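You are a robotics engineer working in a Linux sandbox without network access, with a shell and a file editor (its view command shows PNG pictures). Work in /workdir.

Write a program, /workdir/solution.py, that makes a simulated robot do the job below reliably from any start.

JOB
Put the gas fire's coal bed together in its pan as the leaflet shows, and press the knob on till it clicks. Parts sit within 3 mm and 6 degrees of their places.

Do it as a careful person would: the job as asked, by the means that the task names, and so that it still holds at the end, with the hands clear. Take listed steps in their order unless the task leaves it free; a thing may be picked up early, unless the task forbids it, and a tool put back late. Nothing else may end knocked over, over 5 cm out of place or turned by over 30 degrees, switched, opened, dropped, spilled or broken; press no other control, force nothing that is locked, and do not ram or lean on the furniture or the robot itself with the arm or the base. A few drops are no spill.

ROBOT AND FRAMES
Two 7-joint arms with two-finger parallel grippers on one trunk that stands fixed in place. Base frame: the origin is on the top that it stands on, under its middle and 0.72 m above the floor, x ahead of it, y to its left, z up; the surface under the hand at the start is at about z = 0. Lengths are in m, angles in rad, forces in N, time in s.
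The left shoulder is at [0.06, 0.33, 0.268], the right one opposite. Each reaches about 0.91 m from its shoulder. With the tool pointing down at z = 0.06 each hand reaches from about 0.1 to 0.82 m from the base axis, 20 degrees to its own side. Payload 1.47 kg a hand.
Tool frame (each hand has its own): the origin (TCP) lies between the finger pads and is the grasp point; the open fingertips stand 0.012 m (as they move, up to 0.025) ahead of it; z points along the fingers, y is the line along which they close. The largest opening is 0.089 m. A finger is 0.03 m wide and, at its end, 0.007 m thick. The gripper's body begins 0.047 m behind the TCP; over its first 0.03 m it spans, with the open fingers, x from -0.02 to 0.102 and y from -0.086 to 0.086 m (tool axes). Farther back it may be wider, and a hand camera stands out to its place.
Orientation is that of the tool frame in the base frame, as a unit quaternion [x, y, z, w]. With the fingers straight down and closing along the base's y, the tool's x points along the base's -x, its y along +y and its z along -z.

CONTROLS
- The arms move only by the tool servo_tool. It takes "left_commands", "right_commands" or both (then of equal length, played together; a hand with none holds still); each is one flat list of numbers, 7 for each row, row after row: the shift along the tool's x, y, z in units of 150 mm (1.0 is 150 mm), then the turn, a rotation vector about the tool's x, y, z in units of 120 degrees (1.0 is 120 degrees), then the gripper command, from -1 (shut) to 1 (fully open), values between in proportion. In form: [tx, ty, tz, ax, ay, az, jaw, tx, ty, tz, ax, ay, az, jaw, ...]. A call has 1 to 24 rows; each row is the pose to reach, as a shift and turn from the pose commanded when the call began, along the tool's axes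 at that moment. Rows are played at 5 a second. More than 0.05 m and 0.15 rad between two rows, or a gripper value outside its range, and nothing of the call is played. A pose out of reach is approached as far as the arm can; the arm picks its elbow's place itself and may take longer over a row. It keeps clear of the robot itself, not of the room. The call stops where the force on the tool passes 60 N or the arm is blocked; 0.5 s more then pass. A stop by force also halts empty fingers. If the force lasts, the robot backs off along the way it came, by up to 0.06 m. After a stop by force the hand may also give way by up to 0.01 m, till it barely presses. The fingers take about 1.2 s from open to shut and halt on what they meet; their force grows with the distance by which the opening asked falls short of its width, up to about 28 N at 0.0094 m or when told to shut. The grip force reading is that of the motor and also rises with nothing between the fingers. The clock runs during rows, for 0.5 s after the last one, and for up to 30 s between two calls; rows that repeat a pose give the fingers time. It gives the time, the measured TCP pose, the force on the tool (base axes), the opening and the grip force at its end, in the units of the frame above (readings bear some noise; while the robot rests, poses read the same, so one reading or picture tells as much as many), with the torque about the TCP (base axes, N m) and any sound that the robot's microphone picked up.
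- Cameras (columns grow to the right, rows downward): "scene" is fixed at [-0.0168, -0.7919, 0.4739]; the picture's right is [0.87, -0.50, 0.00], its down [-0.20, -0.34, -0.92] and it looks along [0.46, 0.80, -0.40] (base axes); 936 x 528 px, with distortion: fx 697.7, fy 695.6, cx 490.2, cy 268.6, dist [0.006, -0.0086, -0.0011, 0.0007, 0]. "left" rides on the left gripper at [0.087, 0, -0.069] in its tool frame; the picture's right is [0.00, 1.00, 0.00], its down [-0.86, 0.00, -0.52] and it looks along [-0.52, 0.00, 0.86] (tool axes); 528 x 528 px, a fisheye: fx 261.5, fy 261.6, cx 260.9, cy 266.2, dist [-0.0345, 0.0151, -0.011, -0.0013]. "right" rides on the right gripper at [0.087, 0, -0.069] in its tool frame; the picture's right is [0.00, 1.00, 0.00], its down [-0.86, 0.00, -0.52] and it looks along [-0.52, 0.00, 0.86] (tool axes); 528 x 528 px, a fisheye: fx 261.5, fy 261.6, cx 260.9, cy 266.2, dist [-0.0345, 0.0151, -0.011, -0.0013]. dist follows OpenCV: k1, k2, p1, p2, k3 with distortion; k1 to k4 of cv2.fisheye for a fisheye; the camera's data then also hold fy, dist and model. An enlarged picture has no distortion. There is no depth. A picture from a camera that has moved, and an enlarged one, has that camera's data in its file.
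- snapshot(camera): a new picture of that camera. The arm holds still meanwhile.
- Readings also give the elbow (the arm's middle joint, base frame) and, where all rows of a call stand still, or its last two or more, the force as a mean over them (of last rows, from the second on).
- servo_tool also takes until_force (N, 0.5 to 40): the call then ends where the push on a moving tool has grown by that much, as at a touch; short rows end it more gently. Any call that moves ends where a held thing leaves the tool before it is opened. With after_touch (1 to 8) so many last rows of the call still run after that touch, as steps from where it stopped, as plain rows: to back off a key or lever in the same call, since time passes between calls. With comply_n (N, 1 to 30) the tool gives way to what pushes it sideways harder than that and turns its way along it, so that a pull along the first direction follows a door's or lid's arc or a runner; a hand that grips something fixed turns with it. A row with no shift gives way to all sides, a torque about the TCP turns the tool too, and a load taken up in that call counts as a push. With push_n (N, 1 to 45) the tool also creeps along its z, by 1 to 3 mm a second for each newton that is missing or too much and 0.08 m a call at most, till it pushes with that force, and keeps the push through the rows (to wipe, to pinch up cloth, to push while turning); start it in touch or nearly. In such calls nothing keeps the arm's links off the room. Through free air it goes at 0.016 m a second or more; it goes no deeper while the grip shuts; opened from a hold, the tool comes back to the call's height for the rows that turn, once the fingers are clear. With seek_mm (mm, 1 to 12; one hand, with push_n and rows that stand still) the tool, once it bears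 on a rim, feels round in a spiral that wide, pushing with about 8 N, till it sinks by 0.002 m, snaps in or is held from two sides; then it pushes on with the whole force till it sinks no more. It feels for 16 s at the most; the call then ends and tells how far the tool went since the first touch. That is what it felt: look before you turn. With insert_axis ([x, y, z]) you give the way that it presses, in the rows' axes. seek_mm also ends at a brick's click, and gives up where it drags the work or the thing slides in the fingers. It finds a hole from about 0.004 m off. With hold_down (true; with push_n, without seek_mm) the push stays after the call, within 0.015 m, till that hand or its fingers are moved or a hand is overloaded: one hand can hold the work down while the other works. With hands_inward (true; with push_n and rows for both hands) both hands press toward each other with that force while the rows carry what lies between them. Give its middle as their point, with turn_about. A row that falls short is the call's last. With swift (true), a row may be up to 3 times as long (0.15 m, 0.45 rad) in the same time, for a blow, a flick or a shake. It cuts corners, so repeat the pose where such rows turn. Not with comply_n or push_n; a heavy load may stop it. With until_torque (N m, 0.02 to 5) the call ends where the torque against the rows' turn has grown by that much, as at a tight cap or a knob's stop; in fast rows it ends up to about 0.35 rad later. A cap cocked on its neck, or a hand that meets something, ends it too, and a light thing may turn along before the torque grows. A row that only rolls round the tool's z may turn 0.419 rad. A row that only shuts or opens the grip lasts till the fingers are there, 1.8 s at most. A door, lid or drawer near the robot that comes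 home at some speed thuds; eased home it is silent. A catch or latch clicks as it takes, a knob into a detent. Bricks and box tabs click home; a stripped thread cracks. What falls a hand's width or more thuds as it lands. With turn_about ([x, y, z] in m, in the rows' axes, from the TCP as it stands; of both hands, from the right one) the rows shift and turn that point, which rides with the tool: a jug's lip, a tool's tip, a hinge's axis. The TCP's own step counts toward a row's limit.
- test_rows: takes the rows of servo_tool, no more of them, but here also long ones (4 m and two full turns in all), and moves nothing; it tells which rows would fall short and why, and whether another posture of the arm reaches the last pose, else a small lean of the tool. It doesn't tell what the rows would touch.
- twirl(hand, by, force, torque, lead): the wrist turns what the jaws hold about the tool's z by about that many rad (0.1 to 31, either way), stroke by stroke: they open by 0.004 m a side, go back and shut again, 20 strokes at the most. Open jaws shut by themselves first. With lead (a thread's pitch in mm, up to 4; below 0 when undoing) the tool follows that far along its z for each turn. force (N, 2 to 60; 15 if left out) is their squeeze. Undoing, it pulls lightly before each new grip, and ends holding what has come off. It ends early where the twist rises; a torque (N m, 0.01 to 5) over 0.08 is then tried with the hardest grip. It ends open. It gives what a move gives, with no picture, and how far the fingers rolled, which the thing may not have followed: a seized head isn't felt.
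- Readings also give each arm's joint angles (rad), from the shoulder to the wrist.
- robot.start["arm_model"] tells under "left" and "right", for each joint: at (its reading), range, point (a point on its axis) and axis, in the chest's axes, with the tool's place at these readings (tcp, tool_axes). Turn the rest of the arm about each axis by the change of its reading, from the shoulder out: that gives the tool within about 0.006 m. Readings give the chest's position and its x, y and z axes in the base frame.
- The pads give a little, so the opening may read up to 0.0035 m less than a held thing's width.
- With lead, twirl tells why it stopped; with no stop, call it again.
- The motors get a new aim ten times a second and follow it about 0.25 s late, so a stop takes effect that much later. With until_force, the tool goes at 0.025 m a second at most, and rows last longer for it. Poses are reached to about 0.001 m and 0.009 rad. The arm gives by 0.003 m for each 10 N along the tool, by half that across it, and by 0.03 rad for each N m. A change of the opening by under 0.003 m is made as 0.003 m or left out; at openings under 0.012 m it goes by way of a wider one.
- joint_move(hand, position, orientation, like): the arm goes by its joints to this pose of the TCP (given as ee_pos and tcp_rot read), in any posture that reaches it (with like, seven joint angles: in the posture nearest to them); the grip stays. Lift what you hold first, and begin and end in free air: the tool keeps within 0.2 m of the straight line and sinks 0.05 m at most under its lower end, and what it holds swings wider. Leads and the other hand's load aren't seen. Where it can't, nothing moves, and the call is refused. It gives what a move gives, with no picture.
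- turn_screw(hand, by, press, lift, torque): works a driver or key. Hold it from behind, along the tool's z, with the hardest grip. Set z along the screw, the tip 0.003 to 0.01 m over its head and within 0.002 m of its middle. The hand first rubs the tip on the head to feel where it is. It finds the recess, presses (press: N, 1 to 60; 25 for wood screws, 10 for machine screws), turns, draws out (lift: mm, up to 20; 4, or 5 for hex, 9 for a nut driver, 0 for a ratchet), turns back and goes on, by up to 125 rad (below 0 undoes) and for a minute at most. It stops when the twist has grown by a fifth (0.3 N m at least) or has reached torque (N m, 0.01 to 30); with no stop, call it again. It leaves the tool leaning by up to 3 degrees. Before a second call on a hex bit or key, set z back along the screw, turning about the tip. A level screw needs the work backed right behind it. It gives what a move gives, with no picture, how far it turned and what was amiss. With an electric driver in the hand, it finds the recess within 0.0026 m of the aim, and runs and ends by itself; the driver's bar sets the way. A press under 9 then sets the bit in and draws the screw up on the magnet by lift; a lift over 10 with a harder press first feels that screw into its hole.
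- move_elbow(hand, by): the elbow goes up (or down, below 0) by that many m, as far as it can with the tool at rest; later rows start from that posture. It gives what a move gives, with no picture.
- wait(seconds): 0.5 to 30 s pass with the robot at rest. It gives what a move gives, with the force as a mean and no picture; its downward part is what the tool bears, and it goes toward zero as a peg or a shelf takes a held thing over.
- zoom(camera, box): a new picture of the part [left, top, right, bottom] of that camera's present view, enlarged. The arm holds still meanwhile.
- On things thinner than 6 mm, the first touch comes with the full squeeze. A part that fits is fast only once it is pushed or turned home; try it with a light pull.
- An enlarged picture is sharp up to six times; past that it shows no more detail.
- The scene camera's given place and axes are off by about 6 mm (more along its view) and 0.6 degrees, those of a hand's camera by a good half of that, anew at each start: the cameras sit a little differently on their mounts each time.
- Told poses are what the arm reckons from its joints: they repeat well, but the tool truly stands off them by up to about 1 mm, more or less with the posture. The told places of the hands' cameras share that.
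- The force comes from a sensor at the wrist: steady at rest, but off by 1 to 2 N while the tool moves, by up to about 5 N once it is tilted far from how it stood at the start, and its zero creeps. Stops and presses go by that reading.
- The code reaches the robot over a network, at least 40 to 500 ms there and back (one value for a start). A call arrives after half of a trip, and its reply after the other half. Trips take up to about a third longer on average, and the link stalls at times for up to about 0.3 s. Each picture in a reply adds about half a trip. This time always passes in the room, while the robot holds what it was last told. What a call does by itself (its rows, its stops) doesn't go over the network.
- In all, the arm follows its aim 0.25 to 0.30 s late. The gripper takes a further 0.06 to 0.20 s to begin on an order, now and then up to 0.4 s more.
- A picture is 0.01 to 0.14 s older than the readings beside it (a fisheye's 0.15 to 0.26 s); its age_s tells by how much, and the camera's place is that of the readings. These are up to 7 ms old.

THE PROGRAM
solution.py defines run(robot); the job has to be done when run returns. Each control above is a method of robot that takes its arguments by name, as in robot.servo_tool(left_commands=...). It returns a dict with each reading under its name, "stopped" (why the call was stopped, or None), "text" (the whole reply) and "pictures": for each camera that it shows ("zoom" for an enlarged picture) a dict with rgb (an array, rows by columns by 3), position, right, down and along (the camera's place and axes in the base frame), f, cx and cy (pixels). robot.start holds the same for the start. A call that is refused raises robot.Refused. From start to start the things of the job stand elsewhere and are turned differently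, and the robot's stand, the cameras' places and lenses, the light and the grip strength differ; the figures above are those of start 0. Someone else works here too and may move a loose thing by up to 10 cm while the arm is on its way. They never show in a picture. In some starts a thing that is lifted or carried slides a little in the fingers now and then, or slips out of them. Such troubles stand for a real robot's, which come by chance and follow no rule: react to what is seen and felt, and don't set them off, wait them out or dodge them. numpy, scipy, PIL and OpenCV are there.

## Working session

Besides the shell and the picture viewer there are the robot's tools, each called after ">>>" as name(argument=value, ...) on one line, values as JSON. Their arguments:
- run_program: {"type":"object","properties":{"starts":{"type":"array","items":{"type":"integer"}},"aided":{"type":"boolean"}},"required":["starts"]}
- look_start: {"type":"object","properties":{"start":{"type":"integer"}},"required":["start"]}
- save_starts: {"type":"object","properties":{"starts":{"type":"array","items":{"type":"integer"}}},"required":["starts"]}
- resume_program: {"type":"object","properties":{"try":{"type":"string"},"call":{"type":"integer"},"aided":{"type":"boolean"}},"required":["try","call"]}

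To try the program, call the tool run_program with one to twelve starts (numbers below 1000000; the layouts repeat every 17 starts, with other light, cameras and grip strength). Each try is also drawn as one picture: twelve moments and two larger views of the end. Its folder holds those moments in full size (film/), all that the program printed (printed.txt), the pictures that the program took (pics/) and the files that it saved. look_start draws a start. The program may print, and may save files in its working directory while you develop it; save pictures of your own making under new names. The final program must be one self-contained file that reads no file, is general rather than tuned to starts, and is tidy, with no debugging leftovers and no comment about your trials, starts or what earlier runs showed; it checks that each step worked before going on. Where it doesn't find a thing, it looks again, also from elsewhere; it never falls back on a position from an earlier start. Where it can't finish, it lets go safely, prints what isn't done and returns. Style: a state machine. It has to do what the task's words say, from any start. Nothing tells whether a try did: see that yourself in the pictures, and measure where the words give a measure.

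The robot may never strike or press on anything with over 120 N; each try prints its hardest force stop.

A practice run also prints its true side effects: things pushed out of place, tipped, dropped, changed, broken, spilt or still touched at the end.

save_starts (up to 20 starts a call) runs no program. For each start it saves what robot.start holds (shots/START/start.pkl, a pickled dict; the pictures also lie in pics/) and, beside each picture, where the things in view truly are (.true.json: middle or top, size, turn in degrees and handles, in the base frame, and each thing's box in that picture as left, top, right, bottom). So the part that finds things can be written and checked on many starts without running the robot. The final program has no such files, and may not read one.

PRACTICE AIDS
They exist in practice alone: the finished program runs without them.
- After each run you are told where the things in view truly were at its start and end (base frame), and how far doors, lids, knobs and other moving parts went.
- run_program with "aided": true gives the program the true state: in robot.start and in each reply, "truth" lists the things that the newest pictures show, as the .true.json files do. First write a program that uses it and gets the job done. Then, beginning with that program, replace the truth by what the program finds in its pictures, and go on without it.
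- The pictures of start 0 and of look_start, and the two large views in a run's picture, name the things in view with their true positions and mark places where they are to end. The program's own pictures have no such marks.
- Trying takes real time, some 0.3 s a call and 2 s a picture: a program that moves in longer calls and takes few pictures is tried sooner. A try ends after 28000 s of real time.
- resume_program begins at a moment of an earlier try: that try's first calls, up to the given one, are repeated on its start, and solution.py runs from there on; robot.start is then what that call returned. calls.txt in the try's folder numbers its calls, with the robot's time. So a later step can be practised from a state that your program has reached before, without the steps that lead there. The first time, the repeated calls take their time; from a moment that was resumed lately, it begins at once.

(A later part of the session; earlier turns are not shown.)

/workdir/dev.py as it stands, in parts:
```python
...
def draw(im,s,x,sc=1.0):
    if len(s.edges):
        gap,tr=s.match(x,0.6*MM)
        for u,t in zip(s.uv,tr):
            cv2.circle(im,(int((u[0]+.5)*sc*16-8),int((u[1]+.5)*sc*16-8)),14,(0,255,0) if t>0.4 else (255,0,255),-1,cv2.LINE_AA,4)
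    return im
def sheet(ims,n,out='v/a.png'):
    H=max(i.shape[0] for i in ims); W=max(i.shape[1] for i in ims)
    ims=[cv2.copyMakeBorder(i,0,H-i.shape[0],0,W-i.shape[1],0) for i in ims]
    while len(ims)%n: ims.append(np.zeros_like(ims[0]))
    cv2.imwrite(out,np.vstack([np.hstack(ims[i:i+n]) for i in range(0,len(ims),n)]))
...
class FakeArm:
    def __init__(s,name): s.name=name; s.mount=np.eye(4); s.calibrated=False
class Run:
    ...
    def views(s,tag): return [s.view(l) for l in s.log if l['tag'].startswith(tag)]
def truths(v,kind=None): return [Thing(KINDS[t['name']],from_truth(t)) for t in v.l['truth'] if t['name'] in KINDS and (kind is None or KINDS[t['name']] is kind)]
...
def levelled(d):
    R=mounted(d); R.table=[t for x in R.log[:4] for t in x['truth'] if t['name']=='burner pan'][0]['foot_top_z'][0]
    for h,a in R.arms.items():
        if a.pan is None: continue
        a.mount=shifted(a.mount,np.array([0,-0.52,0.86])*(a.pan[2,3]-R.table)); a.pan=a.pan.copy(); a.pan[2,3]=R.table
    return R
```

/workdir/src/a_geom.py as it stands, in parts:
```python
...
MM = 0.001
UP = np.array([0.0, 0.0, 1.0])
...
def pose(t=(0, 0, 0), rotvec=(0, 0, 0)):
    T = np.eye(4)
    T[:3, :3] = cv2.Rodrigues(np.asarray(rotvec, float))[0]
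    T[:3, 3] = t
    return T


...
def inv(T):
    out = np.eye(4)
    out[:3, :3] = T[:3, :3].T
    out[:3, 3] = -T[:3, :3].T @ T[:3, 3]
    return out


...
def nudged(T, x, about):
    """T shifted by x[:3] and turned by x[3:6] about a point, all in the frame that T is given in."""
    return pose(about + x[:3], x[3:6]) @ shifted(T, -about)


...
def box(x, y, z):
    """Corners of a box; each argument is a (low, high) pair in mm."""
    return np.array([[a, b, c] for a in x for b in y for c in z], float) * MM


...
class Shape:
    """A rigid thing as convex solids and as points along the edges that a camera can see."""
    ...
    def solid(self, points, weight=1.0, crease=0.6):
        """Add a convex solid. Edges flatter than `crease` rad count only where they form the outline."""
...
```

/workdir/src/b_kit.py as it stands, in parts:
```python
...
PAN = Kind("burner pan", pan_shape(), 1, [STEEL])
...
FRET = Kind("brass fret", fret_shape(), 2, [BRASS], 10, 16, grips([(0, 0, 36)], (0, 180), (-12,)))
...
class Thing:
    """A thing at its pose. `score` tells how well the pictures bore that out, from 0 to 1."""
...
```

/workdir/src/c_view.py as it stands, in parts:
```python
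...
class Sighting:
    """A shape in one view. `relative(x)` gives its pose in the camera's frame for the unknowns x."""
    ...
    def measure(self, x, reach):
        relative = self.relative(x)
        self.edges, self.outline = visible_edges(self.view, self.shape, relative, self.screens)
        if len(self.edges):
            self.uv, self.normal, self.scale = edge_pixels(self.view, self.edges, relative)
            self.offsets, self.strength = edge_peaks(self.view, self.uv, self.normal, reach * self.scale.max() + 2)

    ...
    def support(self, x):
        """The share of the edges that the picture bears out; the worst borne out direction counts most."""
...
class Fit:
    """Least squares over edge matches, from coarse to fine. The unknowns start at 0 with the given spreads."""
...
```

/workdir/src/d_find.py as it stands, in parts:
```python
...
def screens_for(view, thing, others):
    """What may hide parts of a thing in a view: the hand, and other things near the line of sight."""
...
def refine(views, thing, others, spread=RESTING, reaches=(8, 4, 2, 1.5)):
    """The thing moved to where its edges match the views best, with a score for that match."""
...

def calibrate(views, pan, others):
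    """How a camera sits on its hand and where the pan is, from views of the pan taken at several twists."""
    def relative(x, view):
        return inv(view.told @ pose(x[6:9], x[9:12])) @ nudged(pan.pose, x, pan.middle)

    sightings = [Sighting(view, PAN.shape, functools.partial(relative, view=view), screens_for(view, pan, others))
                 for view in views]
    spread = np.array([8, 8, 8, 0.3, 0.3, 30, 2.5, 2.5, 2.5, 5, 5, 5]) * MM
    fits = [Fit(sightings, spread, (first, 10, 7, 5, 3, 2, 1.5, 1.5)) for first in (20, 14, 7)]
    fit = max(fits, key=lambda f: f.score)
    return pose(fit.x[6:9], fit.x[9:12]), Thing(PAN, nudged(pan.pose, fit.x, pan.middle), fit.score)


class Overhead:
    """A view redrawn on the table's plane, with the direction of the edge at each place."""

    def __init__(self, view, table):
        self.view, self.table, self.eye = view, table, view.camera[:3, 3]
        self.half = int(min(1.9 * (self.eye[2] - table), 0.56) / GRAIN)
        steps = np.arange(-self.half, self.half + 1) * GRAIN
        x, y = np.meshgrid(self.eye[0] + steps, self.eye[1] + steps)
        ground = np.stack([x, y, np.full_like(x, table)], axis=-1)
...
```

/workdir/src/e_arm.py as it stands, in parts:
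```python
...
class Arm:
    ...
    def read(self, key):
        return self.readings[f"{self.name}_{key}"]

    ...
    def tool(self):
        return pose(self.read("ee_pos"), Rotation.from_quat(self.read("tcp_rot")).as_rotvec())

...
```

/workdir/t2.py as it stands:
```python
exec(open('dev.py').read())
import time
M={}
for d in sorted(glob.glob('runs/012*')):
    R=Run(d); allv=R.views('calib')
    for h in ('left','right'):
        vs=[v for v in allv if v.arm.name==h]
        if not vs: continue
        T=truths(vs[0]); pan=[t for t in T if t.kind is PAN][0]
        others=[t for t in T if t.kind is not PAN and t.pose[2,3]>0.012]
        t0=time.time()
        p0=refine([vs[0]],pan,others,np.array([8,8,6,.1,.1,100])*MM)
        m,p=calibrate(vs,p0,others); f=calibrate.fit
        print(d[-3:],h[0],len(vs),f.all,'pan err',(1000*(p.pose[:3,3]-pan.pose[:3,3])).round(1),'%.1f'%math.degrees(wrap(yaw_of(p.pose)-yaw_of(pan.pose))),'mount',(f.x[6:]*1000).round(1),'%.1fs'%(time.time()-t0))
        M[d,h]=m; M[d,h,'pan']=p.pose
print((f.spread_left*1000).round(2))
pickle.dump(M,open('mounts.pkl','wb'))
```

>>> run_program(starts=[115,116], aided=true)

```text
start 115: the program ran to its end; ended at 725 s after 394 calls; force stops 0; side effects: none; picture: runs/013_start115/film.png
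truly, at the start (base frame, m): burner pan middle [0.347, 0.287, 0.019], turned -85.0 degrees; burner plaque middle [0.258, 0.529, 0.003], turned 3.0 degrees; coal support middle [0.358, 0.668, 0.015], turned 5.0 degrees; moulded coal middle [0.545, 0.064, 0.011], turned -105.0 degrees; moulded coal middle [0.564, -0.014, 0.011], turned -30.0 degrees; moulded coal middle [0.537, -0.112, 0.011], turned 91.0 degrees; side cheek middle [0.15, -0.052, 0.048], turned -55.0 degrees; side cheek middle [0.184, -0.101, 0.048], turned -55.0 degrees; brass fret middle [0.412, -0.059, 0.035], turned -86.0 degrees; valve knob middle [0.155, 0.34, 0.001], turned -180.0 degrees; fret stand middle [0.412, -0.059, 0.001], turned -86.0 degrees; verandah post middle [0.368, 0.888, 0.069], turned -88.0 degrees; short pine tree middle [0.444, 0.877, 0.066], turned -88.0 degrees; verandah post middle [0.365, 0.958, 0.069], turned -88.0 degrees; gas fire leaflet middle [0.576, 0.358, 0.123], turned -89.0 degrees; cheek rack middle [0.167, -0.077, 0.001], turned -55.0 degrees
truly, at the end (base frame, m): burner pan middle [0.347, 0.287, 0.019], turned -85.0 degrees; burner plaque middle [0.332, 0.255, 0.027], turned -85.0 degrees; coal support middle [0.392, 0.261, 0.039], turned -85.0 degrees; moulded coal middle [0.391, 0.262, 0.077], turned -85.0 degrees; moulded coal middle [0.385, 0.326, 0.077], turned -84.0 degrees; moulded coal middle [0.397, 0.198, 0.077], turned -82.0 degrees; side cheek middle [0.377, 0.137, 0.058], turned -85.0 degrees; side cheek middle [0.354, 0.379, 0.058], turned -85.0 degrees; brass fret middle [0.284, 0.251, 0.045], turned -85.0 degrees; valve knob middle [0.155, 0.34, 0.001], turned -180.0 degrees; cedar slat middle [0.356, -0.583, 0.067], turned -88.0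 degrees; cedar slat middle [0.401, -0.581, 0.067], turned -88.0 degrees; cedar slat middle [0.446, -0.58, 0.067], turned -88.0 degrees; cedar slat middle [0.491, -0.578, 0.067], turned -88.0 degrees; slat rack middle [0.446, -0.58, 0.004], turned -88.0 degrees; cedar slat middle [0.536, -0.576, 0.067], turned -88.0 degrees
Not finished: there is no way to take the valve knob to its place. Not in place: valve knob.

start 116: the program ran to its end; ended at 822 s after 506 calls; force stops 0; side effects: none; picture: runs/013_start116/film.png
truly, at the start (base frame, m): burner pan middle [0.426, 0.06, 0.028], turned -87.0 degrees; burner plaque middle [0.305, 0.298, 0.012], turned -10.0 degrees; coal support middle [0.278, 0.416, 0.024], turned -21.0 degrees; moulded coal middle [0.523, -0.199, 0.02], turned -96.0 degrees; moulded coal middle [0.469, -0.266, 0.02], turned -24.0 degrees; moulded coal middle [0.566, -0.329, 0.02], turned 48.0 degrees; side cheek middle [0.259, -0.352, 0.057], turned -101.0 degrees; side cheek middle [0.248, -0.411, 0.057], turned -101.0 degrees; brass fret middle [0.387, -0.271, 0.044], turned -95.0 degrees; valve knob middle [0.229, 0.164, 0.01], turned 153.0 degrees; fret stand middle [0.387, -0.271, 0.01], turned -95.0 degrees; gas fire leaflet middle [0.646, 0.042, 0.132], turned -94.0 degrees; cheek rack middle [0.253, -0.381, 0.01], turned -101.0 degrees
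truly, at the end (base frame, m): burner pan middle [0.428, 0.059, 0.028], turned -86.0 degrees; burner plaque middle [0.413, 0.028, 0.036], turned -86.0 degrees; coal support middle [0.473, 0.032, 0.048], turned -86.0 degrees; moulded coal middle [0.478, -0.031, 0.086], turned -86.0 degrees; moulded coal middle [0.473, 0.033, 0.086], turned -86.0 degrees; moulded coal middle [0.467, 0.096, 0.086], turned -85.0 degrees; side cheek middle [0.437, 0.152, 0.067], turned -86.0 degrees; side cheek middle [0.455, -0.091, 0.067], turned -86.0 degrees; brass fret middle [0.365, 0.024, 0.054], turned -86.0 degrees; valve knob middle [0.372, 0.203, 0.054], turned -154.0 degrees; cedar slat middle [0.274, -0.803, 0.076], turned -94.0 degrees; verandah post middle [0.452, 0.658, 0.078], turned -94.0 degrees; cedar slat middle [0.319, -0.807, 0.076], turned -94.0 degrees; cedar slat middle [0.364, -0.81, 0.076], turned -94.0 degrees; fretwork beam middle [0.392, 0.732, 0.029], turned -94.0 degrees; verandah post middle [0.457, 0.727, 0.078], turned -94.0 degrees
The coal bed is laid and the knob has clicked on.
```

```bash
cd /workdir; cut -c1-190 runs/013_start116/dev.txt | head -150; echo ......; tail -25 runs/013_start115/dev.txt | cut -c1-250
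```

```text
start call 0 t 0 cpu 0
find_pan call 9 t 22 cpu 0
    guesses burner pan 1 [(0.34, [445, 751, 13]), (0.34, [447, 698, 31])]
    guesses burner pan 1 [(0.73, [426, 63, 32]), (0.68, [429, 3, 32]), (0.49, [431, -27, 33])]
    guesses burner pan 1 [(0.7, [425, 63, 31]), (0.61, [429, 3, 32]), (0.52, [430, -28, 32])]
    guesses burner pan 1 [(0.32, [238, -785, 33]), (0.29, [239, -722, 19]), (0.28, [434, -706, 24])]
    guesses burner pan 1 [(0.71, [421, 57, 30]), (0.58, [420, 86, 29]), (0.52, [424, -4, 30])]
    guesses burner pan 1 [(0.8, [423, 54, 25]), (0.55, [426, -6, 25]), (0.41, [425, 22, 24])]
    guesses leaflet 6 [(0.33, [251, -663, 132]), (0.29, [216, -660, 133]), (0.25, [192, -659, 132])]
    guesses leaflet 3 [(0.34, [250, -663, 132]), (0.32, [216, -661, 133])]
    guesses leaflet 3 []
    guesses leaflet 5 [(0.86, [644, 45, 137]), (0.34, [653, 41, 133]), (0.29, [665, 75, 131])]
calibrate call 87 t 141 cpu 10
    calib right True [-2.2 -4.7 -1.5] [2.  4.4 0.6] err [ 0.7 -0.6 -3.5] tilt 0/0 dyaw -0
    calib left True [ 0.7 -2.3 -0.4] [-1.1  0.3  2.6] err [-0.3 -0.2  2.2] tilt 0/0 dyaw 0
take_stock call 121 t 211 cpu 11
    guesses cheek rack 12 [(0.41, [254, -380, 7]), (0.35, [275, 338, 14]), (0.31, [468, -168, 17])]
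    closer cheek rack 0.57 at [ 253. -381.    7.] lean 0 err [-0.1  0.4 -3.1] tilt 0/0 dyaw 0
    guesses fret stand 12 [(0.63, [386, -271, 8]), (0.47, [50, -620, 14]), (0.47, [385, -281, 10])]
    guesses burner plaque 12 [(0.6, [305, 298, 13]), (0.59, [305, 298, 13]), (0.39, [357, -789, 15])]
    closer burner plaque 0.66 at [305. 298.  14.] lean 0 err [ 0.1 -0.2  1.7] tilt 0/0 dyaw 1
    guesses coal support 12 [(0.62, [278, 416, 25]), (0.33, [296, 409, 24]), (0.32, [250, 427, 24])]
    guesses side cheek 12 [(0.54, [248, -410, 53]), (0.48, [260, -352, 54]), (0.4, [258, -350, 56])]
    closer side cheek 0.57 at [ 246. -410.   57.] lean 0 err [-1.9  1.   0. ] tilt 0/0 dyaw 0
    guesses side cheek 12 [(0.48, [260, -352, 54]), (0.4, [258, -350, 56]), (0.26, [262, -350, 55])]
    closer side cheek 0.63 at [ 257. -352.   59.] lean 0 err [-1.8  0.4  1.6] tilt 0/0 dyaw -0
    guesses brass fret 12 [(0.52, [386, -270, 43]), (0.46, [387, -261, 45]), (0.4, [389, -250, 45])]
    closer brass fret 0.56 at [ 387. -270.   44.] lean 0 err [-0.4  1.2  0.2] tilt 0/0 dyaw -1
    guesses moulded coal 12 [(0.59, [469, -266, 16]), (0.5, [469, -266, 18]), (0.49, [523, -199, 18])]
    closer moulded coal 0.59 at [ 469. -267.   21.] lean 0 err [ 0.1 -0.8  1. ] tilt 0/0 dyaw -2
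    guesses moulded coal 12 [(0.49, [523, -199, 18]), (0.42, [565, -329, 18])]
    closer moulded coal 0.47 at [ 523. -201.   18.] lean 0 err [-0.1 -1.9 -1.8] tilt 0/0 dyaw 0
    guesses moulded coal 12 [(0.42, [565, -329, 18])]
    closer moulded coal 0.50 at [ 564. -329.   20.] lean 0 err [-2.  -0.1  0.3] tilt 0/0 dyaw 123
    guesses valve knob 12 [(0.59, [229, 163, 11]), (0.29, [143, -636, 13]), (0.28, [127, 275, 18])]
    closer valve knob 0.65 at [230. 163.  10.] lean 0 err [ 0.9 -1.1  0.1] tilt 0/0 dyaw 175
CHOSE burner plaque left cost 4.5 lean 0 open 0.058
approach burner plaque call 210 t 397 cpu 56
    recheck True err [ 1.5 -0.9  2.7] tilt 0/0 dyaw 1
grasp burner plaque call 215 t 405 cpu 56
    recheck True err [ 1.1 -1.1  2.7] tilt 0/0 dyaw 1
    held 0.90 slid [-0.2  0.7  1.4] [-0.  -0.   0.1] err [ 0.8 -0.8  1.9] tilt 0/0 dyaw 1
carry burner plaque call 223 t 415 cpu 56
align burner plaque call 225 t 420 cpu 56
    held 0.89 slid [-0.1  0.7  1.1] [ 0.  -0.1 -0. ] err [-0.8 -1.2  2.2] tilt 0/0 dyaw 1
    held 0.89 slid [-0.5  1.   1.2] [-0.  -0.1 -0.1] err [-1.4 -0.9  1.9] tilt 0/0 dyaw 1
insert burner plaque call 231 t 426 cpu 56
    short 0.7
check burner plaque call 234 t 432 cpu 56
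    sits True (np.float64(0.92), np.float64(0.93), array([0.6, 1.1, 0.7]), 1.3, 1) err [ 0.9 -0.   2. ] tilt 0/0 dyaw 0
CHOSE coal support left cost 5.1 lean 0 open 0.070
approach coal support call 239 t 436 cpu 56
    recheck True err [ 1.2 -1.4  1.5] tilt 0/0 dyaw -0
grasp coal support call 243 t 442 cpu 56
    recheck True err [ 1.2 -1.5  1. ] tilt 0/0 dyaw -0
    held 0.84 slid [0.6 0.5 0.6] [0.1 0.  0.2] err [ 1.  -0.9  1. ] tilt 0/0 dyaw -0
carry coal support call 251 t 453 cpu 56
align coal support call 253 t 458 cpu 57
    held 0.89 slid [0.5 0.7 0.6] [-0.  -0.2 -0. ] err [-1.2 -1.   1.2] tilt 0/0 dyaw 1
    held 0.87 slid [ 1.3  1.2 -0.5] [-0.3  0.4  0.2] err [-1.7 -2.   2.1] tilt 1/0 dyaw 1
insert coal support call 259 t 464 cpu 57
    short 10.5
align coal support call 261 t 467 cpu 57
    held 0.91 slid [0.2 0.6 0.3] [-0.3  0.  -0. ] err [-0.8 -0.9  1.1] tilt 1/1 dyaw 1
insert coal support call 264 t 470 cpu 57
    short 0.2
check coal support call 267 t 476 cpu 57
    sits True (np.float64(0.7), np.float64(0.75), array([-0.1,  1. ,  0.4]), 2.1, 1) err [ 0.5 -1.1  1.8] tilt 0/0 dyaw 1
CHOSE side cheek right cost 3.9 lean 0 open 0.034
approach side cheek call 275 t 487 cpu 57
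    recheck True err [ 0.3 -0.1  0.7] tilt 0/0 dyaw 0
grasp side cheek call 279 t 493 cpu 57
    recheck True err [-0.1 -1.3 -1.4] tilt 0/0 dyaw 1
    held 0.94 slid [-2.4  0.8  3.8] [ 0.6 -0.   0.2] err [-1.5  0.1 -3.3] tilt 1/0 dyaw 0
carry side cheek call 287 t 503 cpu 57
align side cheek call 290 t 510 cpu 58
    held 0.87 slid [-1.4  0.7  2.5] [ 0.8 -1.1  0.1] err [-0.5 -1.1 -2.1] tilt 1/0 dyaw -1
    held 0.87 slid [-2.2  0.8  3.3] [ 0.4 -0.5  0.1] err [-0.5 -1.9 -2.7] tilt 0/1 dyaw 0
insert side cheek call 296 t 516 cpu 58
    short 1.1
check side cheek call 299 t 522 cpu 58
    sits True (np.float64(0.65), np.float64(0.67), array([-0.3, -0.2, -0.9]), 0.4, 1) err [ 1.1 -2.2 -3.3] tilt 0/0 dyaw -0
CHOSE side cheek right cost 3.8 lean 0 open 0.034
approach side cheek call 304 t 527 cpu 58
    recheck True err [-0.2  0.2 -1. ] tilt 0/0 dyaw -0
grasp side cheek call 308 t 534 cpu 58
    recheck True err [-1.2 -0.1 -2.5] tilt 0/0 dyaw -0
    held 0.96 slid [-1.   0.6  2.7] [0.1 0.2 0.2] err [-1.5  0.  -3.2] tilt 0/0 dyaw -0
carry side cheek call 316 t 544 cpu 58
align side cheek call 318 t 550 cpu 58
    held 0.92 slid [-0.9  0.7  2.7] [ 0.3 -0.4  0.1] err [-0.9 -1.5 -3.3] tilt 0/0 dyaw -1
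    held 0.90 slid [-0.7  1.   2.1] [ 0.2 -0.2  0.1] err [-0.3 -1.3 -2.9] tilt 0/0 dyaw -0
insert side cheek call 324 t 555 cpu 59
    short 0.4
check side cheek call 327 t 562 cpu 59
    sits True (np.float64(0.77), np.float64(0.77), array([0.3, 2. , 3.5]), 1.7, 1) err [ 0.5 -1.6 -2.9] tilt 0/0 dyaw -0
CHOSE brass fret right cost 2.0 lean 12 open 0.030
approach brass fret call 332 t 566 cpu 59
    recheck True err [ 0.2 -1.6 -1.1] tilt 0/0 dyaw -1
grasp brass fret call 336 t 570 cpu 59
    recheck True err [ 0.5 -3.4 -0.8] tilt 0/0 dyaw -1
    held 0.87 slid [ 3.1  0.6 12. ] [-0.2  0.2  0.6] err [  1.6   3.5 -12.2] tilt 0/0 dyaw -0
carry brass fret call 344 t 581 cpu 59
align brass fret call 346 t 585 cpu 59
    held 0.88 slid [3.3 0.4 9.7] [-0.2 -0.4  0.6] err [ 1.4  3.7 -9.4] tilt 1/0 dyaw -1
    held 0.86 slid [4.  0.2 9.2] [-0.2 -1.   0.6] err [ 1.3  3.5 -9. ] tilt 1/1 dyaw -1
insert brass fret call 352 t 591 cpu 60
    short 9.6
align brass fret call 354 t 595 cpu 60
    held 0.88 slid [3.5 0.3 7. ] [-0.3 -2.6  0.7] err [ 1.2  3.  -7.2] tilt 1/1 dyaw -1
    held 0.88 slid [4.2 0.3 6.9] [-0.3 -2.6  0.8] err [ 1.5  2.8 -7.1] tilt 0/2 dyaw -1
insert brass fret call 360 t 600 cpu 60
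    short 12.0
feel_in brass fret call 361 t 603 cpu 60
      seek 362 time: 607.0 left_ee_pos: [0.2227, 0.5824, 0.3408] left_tcp_rot: [0.877, 0.481, 0.0, -0.001] left_wrist_force: [0.5, 0.1, -0.5] left_mean force: [0.3, -0.01, -0.46] left_ft_tor
      STOPPED call 362 stopped in row 4 (right hand): it sank and bears again, or is held from two sides; the commanded pos
check brass fret call 364 t 610 cpu 60
    sits True (np.float64(0.62), np.float64(0.65), array([-5.9, -0.3, 10. ]), 1.1, 2) err [ 1.  -2.3 -2.8] tilt 0/0 dyaw 0
CHOSE moulded coal right cost 5.0 lean 0 open 0.066
approach moulded coal call 373 t 619 cpu 61
    recheck True err [-1.4 -0.6 -3.3] tilt 0/0 dyaw 0
CHOSE moulded coal right cost 5.0 lean 0 open 0.066
approach moulded coal call 378 t 627 cpu 62
    recheck True err [ 0.4 -1.4 -2.1] tilt 0/0 dyaw -0
grasp moulded coal call 382 t 633 cpu 62
    recheck True err [ 0.2 -2.1 -3.1] tilt 0/0 dyaw -0
    held 0.80 slid [-0.8  0.6  1.4] [-0.8 -1.4 -0.8] err [-0.1 -2.6 -3.9] tilt 2/0 dyaw 0
carry moulded coal call 390 t 644 cpu 63
align moulded coal call 392 t 650 cpu 63
    held 0.79 slid [-0.3  0.6  1.7] [-0.3 -2.2 -0.1] err [-1.4 -1.2 -3.7] tilt 1/2 dyaw -1
    held 0.82 slid [-0.2  0.6  0.8] [-0.7 -1.6 -1. ] err [-0.9 -1.3 -3.6] tilt 1/2 dyaw -0
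insert moulded coal call 398 t 656 cpu 63
    short 0.8
check moulded coal call 401 t 661 cpu 63
    sits True (np.float64(0.82), np.float64(0.84), array([-0.2,  0.2,  0.5]), 0.7, 1) err [ 0.5 -2.3 -2.4] tilt 0/0 dyaw -0
CHOSE moulded coal right cost 6.0 lean 0 open 0.066
approach moulded coal call 406 t 665 cpu 64
    recheck True err [ 0.1  0.7 -3.9] tilt 0/0 dyaw 0
grasp moulded coal call 411 t 674 cpu 64
    recheck True err [-0.3  0.2 -3.3] tilt 0/0 dyaw 0
    held 0.81 slid [0.3 0.5 0.1] [-0.3 -1.7  0.3] err [-0.6  0.5 -4. ] tilt 2/0 dyaw -0
carry moulded coal call 419 t 685 cpu 64
align moulded coal call 423 t 697 cpu 65
    held 0.85 slid [ 1.   0.8 -0.4] [-0.6 -2.7  1.8] err [ 1.7 -0.5 -3.3] tilt 1/2 dyaw -2
    held 0.85 slid [ 1.1  0.8 -0.3] [-0.5 -2.4  1.5] err [ 1.5 -0.1 -2.8] tilt 0/3 dyaw -1
insert moulded coal call 429 t 703 cpu 65
    short 2.0
check moulded coal call 432 t 708 cpu 65
    sits True (np.float64(0.92), np.float64(0.91), array([-1.3,  0.7,  0.4]), 1.1, 1) err [ 2.8 -1.1 -3.4] tilt 0/0 dyaw -1
CHOSE moulded coal right cost 6.8 lean 0 open 0.066
......
    recheck True err [-1.6  1.2 -4.7] tilt 0/0 dyaw -1
    held 0.76 slid [ 1.   0.5 -0.5] [ 0.4 -0.5  0.8] err [-2.2  1.4 -5. ] tilt 1/0 dyaw -1
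carry moulded coal call 361 t 668 cpu 62
align moulded coal call 364 t 678 cpu 62
    held 0.80 slid [ 1.5  0.3 -1. ] [ 0.4 -0.8  2.4] err [ 1.3 -1.5 -4.7] tilt 0/1 dyaw -3
    held 0.80 slid [ 1.4  0.4 -0.9] [ 0.3 -1.4  3.2] err [ 1.2 -1.7 -5.1] tilt 1/1 dyaw -3
insert moulded coal call 370 t 686 cpu 62
    short 2.5
check moulded coal call 373 t 692 cpu 62
    sits True (np.float64(0.89), np.float64(0.9), array([-0.9,  0.3, -0.1]), 0.1, 1) err [ 2.1 -1.5 -4.2] tilt 0/0 dyaw -2
      joint_move right 382 None
      test_rows 383 left hand would fall short: row 7, 8, 9 (row 7: the arm would meet the robot's body; short by 0.021 m and 0.0 rad; another posture of the arm reaches the last p
      test_rows 384 left hand would fall short: row 8, 9, 10 (row 8: the arm would meet the robot's body; short by 0.014 m and 0.0 rad; another posture of the arm reaches the last 
      test_rows 385 left hand would fall short: row 7, 8, 9, 10 (row 7: the arm would meet the robot's body; short by 0.018 m and 0.0 rad; another posture of the arm reaches the la
      test_rows 386 left hand would fall short: row 7, 8, 9 (row 7: the arm would meet the robot's body; short by 0.023 m and 0.0 rad; another posture of the arm reaches the last p
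      test_rows 387 right hand would fall short: row 13, 14, 15, 16, 17, 18, 19, 20, 21, 22 (row 13: the arm would meet the other arm; short by 0.046 m and 0.105 rad; another postu
      test_rows 388 left hand would fall short: row 6, 7, 8, 9 (row 6: the arm would meet the robot's body; short by 0.024 m and 0.0 rad; another posture of the arm reaches the las
      test_rows 389 left hand would fall short: row 11, 12, 13 (row 11: the arm would meet the robot's body; short by 0.03 m and 0.0 rad; another posture of the arm reaches the las
      test_rows 390 left hand would fall short: row 7, 8, 9, 10 (row 7: the arm would meet the robot's body; short by 0.015 m and 0.0 rad; another posture of the arm reaches the la
      test_rows 391 left hand would fall short: row 7, 8, 9 (row 7: the arm would meet the robot's body; short by 0.026 m and 0.0 rad; another posture of the arm reaches the last p
      test_rows 392 left hand would fall short: row 9, 10, 11 (row 9: the arm would meet the robot's body; short by 0.045 m and 0.0 rad; another posture of the arm reaches the last
      test_rows 393 left hand would fall short: row 10, 11, 12 (row 10: the arm would meet the robot's body; short by 0.026 m and 0.0 rad; another posture of the arm reaches the la
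      test_rows 394 left hand would fall short: row 14, 15, 16, 17 (row 14: the arm would meet the robot's body; short by 0.026 m and 0.0 rad; another posture of the arm reaches th
finish moulded coal call 394 t 713 cpu 69
END there is no way to take the valve knob to its place calls 394 pics 78 t 713 cpu 69 elbows {'left': (0.384, 64), 'right': (0.4091, 229)} {'grasp': 8, 'insert': 9, 'feel_in': 1, 'lost': 0, 'look_again': 0, 'press': 0}
```

```bash
cd /workdir && rm -f v/a.png && python t2.py >/dev/null && python - <<'E'
exec(open('dev.py').read())
ims=[]
def crop(v,shape,rel,c,h,size=500):
    s=Sighting(v,shape,lambda x:rel); s.measure(0,0.002); sc=size/2/h
    im=cv2.resize(v.rgb[...,::-1],None,fx=sc,fy=sc,interpolation=cv2.INTER_CUBIC); im=(255*(im/255.)**0.55).astype(np.uint8); draw(im,s,0,sc)
    return cv2.getRectSubPix(im,(size,size),(c[0]*sc,c[1]*sc))
F=Shape(1.5)
for side in(-1,1): F.solid(box((-15,15),(44.45*side,51.5*side),(-10,12)))
for d in('012_start107','012_start111'):
    R=levelled(d); v=R.views('calib')[0]; print(v.opening)
    for c in((140,340),(382,340)): ims.append(crop(v,F,inv(v.camera)@v.tool,c,45,400))
for d in('012_start107','012_start111'):
    R=levelled(d); v=R.views('at brass')[0]; t=refine([v],truths(v,FRET)[0],[],np.array([2,2,.1,.1,.1,50])*MM)
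    for c,h in(((270,70),40),((268,330),110)): ims.append(crop(v,FRET.shape,inv(v.camera)@t.pose,c,h,400))
sheet(ims,4)
E
```

```text
Traceback (most recent call last):
  File "/workdir/t2.py", line 13, in <module>
    m,p=calibrate(vs,p0,others); f=calibrate.fit
                                   ^^^^^^^^^^^^^
AttributeError: 'function' object has no attribute 'fit'
```

View /workdir/v/a.png

```text
The path /workdir/v/a.png does not exist. Please provide a valid path.
```

```bash
cd /workdir && cat >> dev.py <<'E'
def crop(v,shape,rel,c,h,size=500):
    s=Sighting(v,shape,lambda x:rel); s.measure(0,0.002); sc=size/2/h
    im=cv2.resize(v.rgb[...,::-1],None,fx=sc,fy=sc,interpolation=cv2.INTER_CUBIC); im=(255*(im/255.)**0.55).astype(np.uint8); draw(im,s,0,sc)
    return cv2.getRectSubPix(im,(size,size),(c[0]*sc,c[1]*sc))
E
python - <<'E'
exec(open('dev.py').read())
ims=[]
F=Shape(1.5)
for side in(-1,1): F.solid(box((-15,15),(44.45*side,51.5*side),(-10,12)))
for d in('012_start107','012_start111'):
    R=levelled(d); v=R.views('survey')[0]; print(v.opening)
    for c in((140,340),(382,340)): ims.append(crop(v,F,inv(v.camera)@v.tool,c,45,400))
for d in('012_start107','012_start111'):
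    R=levelled(d); v=R.views('at brass')[0]; t=refine([v],truths(v,FRET)[0],[],np.array([2,2,.1,.1,.1,50])*MM)
    for c,h in(((270,70),40),((268,330),110)): ims.append(crop(v,FRET.shape,inv(v.camera)@t.pose,c,h,400))
sheet(ims,4)
E
```

```text
0.0888
0.0887
```

View /workdir/v/a.png

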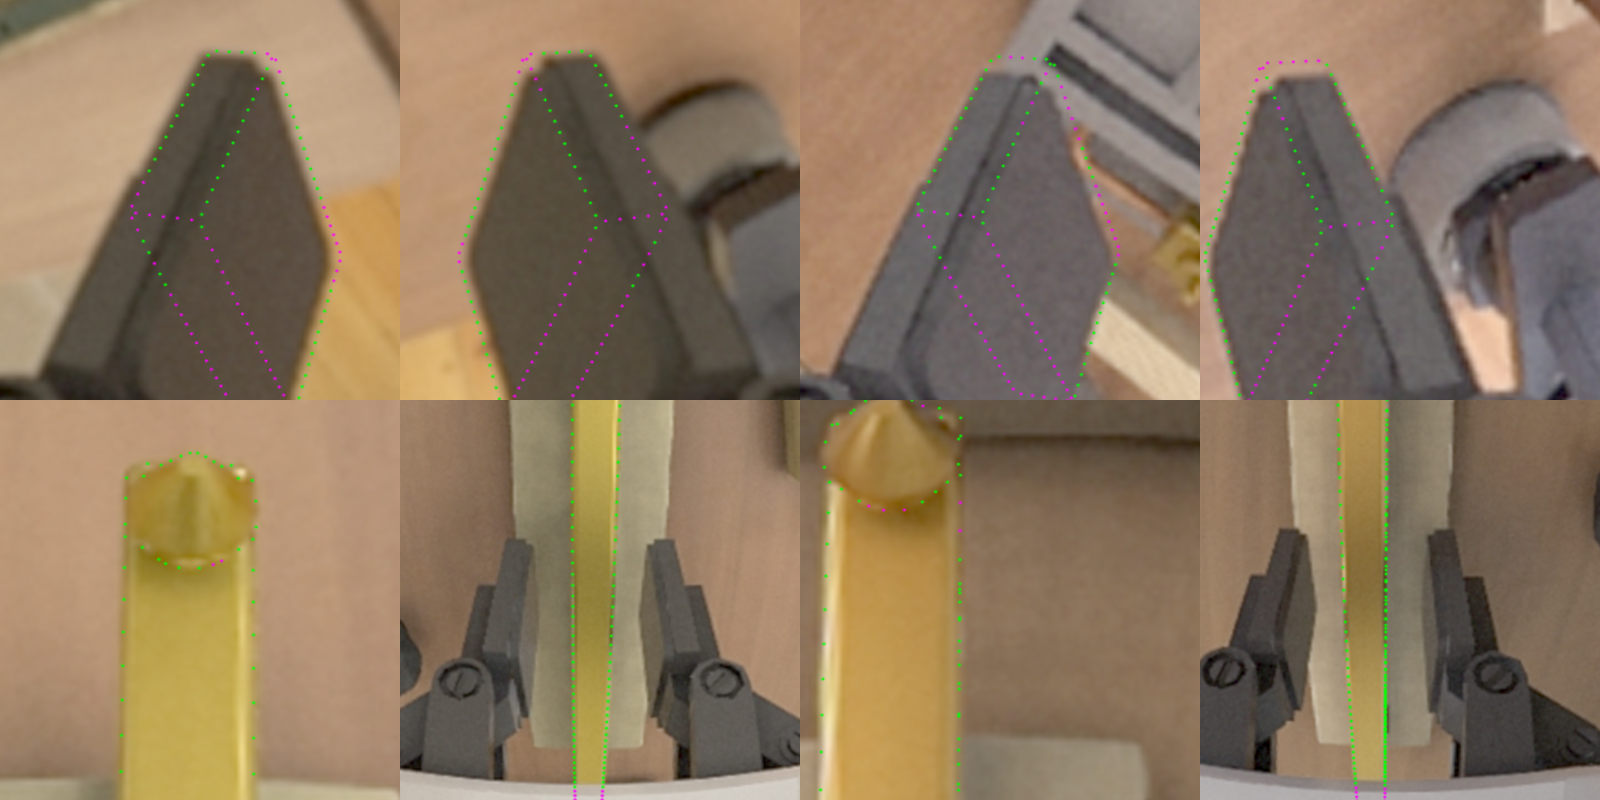

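```bash
cd /workdir && python - <<'E'
s=open('src/b_kit.py').read()
s+='''

def open_fingers():
    """The outline of the fully opened fingers' ends."""
    shape = Shape(1.0)
    for side in (-1, 1):
        shape.solid(box((-15, 15), (46.4 * side, 51.4 * side), (-30, 12)), crease=3)
        shape.solid(box((-14, 14), (44.4 * side, 46.4 * side), (-30, 11)), crease=3)
    shape.edges = shape.edges[shape.edges[:, 2] > -4 * MM]
    return shape
'''
open('src/b_kit.py','w').write(s)
s=open('src/d_find.py').read()
a=s.index("def calibrate("); b=s.index("class Overhead")
s=s[:a]+'''def calibrate(views, pan, others):
    """How a camera sits on its hand and where the pan is, from views of the pan and of the open fingers."""
    def back(x, view):
        return inv(view.told @ pose(x[6:9], x[9:12]))

    sightings = []
    for view in views:
        sightings += [Sighting(view, PAN.shape, lambda x, v=view: back(x, v) @ nudged(pan.pose, x, pan.middle),
                               screens_for(view, pan, others)),
                      Sighting(view, open_fingers(), lambda x, v=view: back(x, v) @ v.tool)]
    spread = np.array([8, 8, 8, 0.3, 0.3, 30, 2.5, 2.5, 2.5, 5, 5, 5]) * MM
    rough = max((Fit(sightings[::2], spread, (first, 10, 7, 5, 3, 2)) for first in (20, 14, 7)), key=lambda f: f.score)
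    along_tool = inv(views[0].told)[:3, :3] @ views[0].tool[:3, 2]
    starts = [rough.x + d * np.r_[-UP, 0, 0, 0, along_tool, 0, 0, 0] for d in (-0.004, 0.0, 0.004)]
    fit = max((Fit(sightings, spread, (4, 3, 2, 1.5, 1.5), start) for start in starts), key=lambda f: f.score)
    calibrate.fit, calibrate.s = fit, sightings
    return pose(fit.x[6:9], fit.x[9:12]), Thing(PAN, nudged(pan.pose, fit.x, pan.middle), fit.score)


'''+s[b:]
open('src/d_find.py','w').write(s)
s=open('dev.py').read()
s=s.replace("s.mount=np.eye(4); s.calibrated=False","s.mount=np.eye(4); s.grey=0")
open('dev.py','w').write(s)
E
cat > t2.py <<'E'
exec(open('dev.py').read())
M={}; S=[]
for d in sorted(glob.glob('runs/01[23]*')):
    if d.endswith('103'): continue
    R=Run(d); allv=R.views('calib')
    for h in ('left','right'):
        vs=[v for v in allv if v.arm.name==h][:3]
        T=truths(vs[0]); pan=[t for t in T if t.kind is PAN][0]
        others=[t for t in T if t.kind is not PAN and t.pose[2,3]>0.012]
        S.append((d,h,vs,pan,others))
def ev(verbose=False,dc=(0,0)):
    E=[]
    for d,h,vs,pan,others in S:
        for v in vs: v.centre=np.array([v.l['pic']['cx'],v.l['pic']['cy']])+dc
        m,p=calibrate(vs,pan,others); f=calibrate.fit; e=1000*(p.pose[:3,3]-pan.pose[:3,3])
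        E.append(np.r_[e,f.x[6:]*1000,np.mean([s.support(f.x) for s in calibrate.s[::2]]),np.mean([s.support(f.x) for s in calibrate.s[1::2]])])
        if verbose: print(d[-3:],h[0],E[-1].round(2))
        M[d,h]=m; M[d,h,'pan']=p.pose
    print(dc,'mean',np.mean(E,0).round(2),'\n     sd',np.std(E,0).round(2))
if __name__=='__main__':
    ev(True); pickle.dump(M,open('mounts.pkl','wb'))
    for dc in((-.5,-.5),(.5,.5)): ev(dc=dc)
E
python t2.py
```

```text
102 l [-0.64 -0.16 -1.13 -2.28 -1.51  0.94  1.04  1.01  4.31  0.82  0.67]
102 r [-0.38 -0.07 -1.44  3.61 -0.68  0.46 -0.55  3.27 -2.08  0.8   0.74]
104 l [ 0.51  0.02 -0.7  -2.79 -3.03 -0.05 -0.51  2.33 -1.03  0.8   0.69]
104 r [ 0.03  0.3  -0.87 -0.8   2.64  4.73 -0.16  1.71  5.7   0.78  0.65]
105 l [-0.52  0.31 -0.3  -2.12 -4.51 -5.04  0.42  3.48  1.41  0.81  0.67]
105 r [-0.03  1.21 -0.07 -0.06  0.75  3.31  2.48 -4.08 -3.38  0.76  0.71]
106 l [-0.57 -0.44 -0.71  1.69  0.41 -1.42 -0.16 -1.39 -1.02  0.82  0.75]
106 r [ 0.19 -0.05 -0.04  1.05  3.31  7.09 -0.73 -1.79 -2.47  0.73  0.73]
107 l [ 0.72 -0.33 -1.01 -0.95  1.35  2.53  0.58  0.76 -1.11  0.77  0.73]
107 r [ 0.52 -0.7  -1.86 -1.74 -1.62 -4.56 -2.04  6.05 -2.86  0.8   0.77]
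108 l [-0.08  0.12 -0.39  1.6  -2.33 -0.83 -2.11  3.7   0.18  0.8   0.68]
108 r [-0.15  0.06 -0.75  0.61  2.23  2.25  1.8   0.97 -4.02  0.77  0.65]
109 l [-0.23 -0.76 -0.95 -1.79 -3.85 -1.41  2.55 -6.52 -3.88  0.81  0.61]
109 r [-0.05 -1.25 -1.73  0.6  -0.66 -1.75 -7.46  2.17 -1.53  0.74  0.69]
110 l [-0.11 -1.07 -0.72  0.98  1.22 -2.33  5.76 -2.73  3.82  0.79  0.7 ]
110 r [-0.05 -1.34 -2.65 -0.09  1.2   1.85  6.06  0.19 -1.9   0.76  0.69]
111 l [ 0.29 -0.04 -1.26  4.47 -2.12 -2.89 -8.01 -0.14  1.82  0.83  0.64]
111 r [-0.    0.74 -0.8   5.22  0.87 -1.69 -6.74 -2.38 -2.29  0.75  0.74]
112 l [-0.42 -0.56 -1.42 -0.09 -2.67 -1.64 -2.11  0.37 -0.07  0.79  0.75]
112 r [ 0.16 -0.33 -1.07  3.92  0.75  3.66 -2.46  0.12 -1.85  0.67  0.74]
113 l [-0.58 -0.41 -0.18 -3.48 -0.23  0.13  0.37 -2.13  4.9   0.83  0.66]
113 r [-0.8  -0.57 -0.53 -0.13 -2.25 -7.16  3.02  4.15 -1.66  0.72  0.72]
115 l [-0.51 -1.21 -0.98 -0.4  -1.22 -2.89  4.22 -2.31  1.96  0.83  0.71]
115 r [-0.54 -1.41 -1.84  0.23  0.88 -4.99 -1.95  2.98  2.72  0.85  0.69]
116 l [-0.2  -0.22  0.12 -0.33 -2.13  2.45  1.7   2.41  5.11  0.78  0.69]
116 r [ 0.67 -0.66  0.06 -3.04 -4.22 -4.59  1.17  6.3   2.6   0.83  0.67]
(0, 0) mean [-0.11 -0.34 -0.89  0.15 -0.67 -0.53 -0.15  0.71  0.13  0.79  0.7 ] 
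     sd [0.41 0.62 0.66 2.24 2.1  3.34 3.44 3.   2.91 0.04 0.04]
(-0.5, -0.5) mean [-0.11 -0.34 -0.86  0.1  -0.71 -0.55  1.67 -1.01 -0.24  0.79  0.7 ] 
     sd [0.41 0.62 0.65 2.24 2.1  3.34 3.44 3.02 2.87 0.04 0.04]
(0.5, 0.5) mean [-0.1  -0.34 -0.92  0.21 -0.63 -0.51 -1.97  2.42  0.53  0.79  0.69] 
     sd [0.41 0.62 0.65 2.23 2.1  3.34 3.45 3.02 2.94 0.04 0.04]
```

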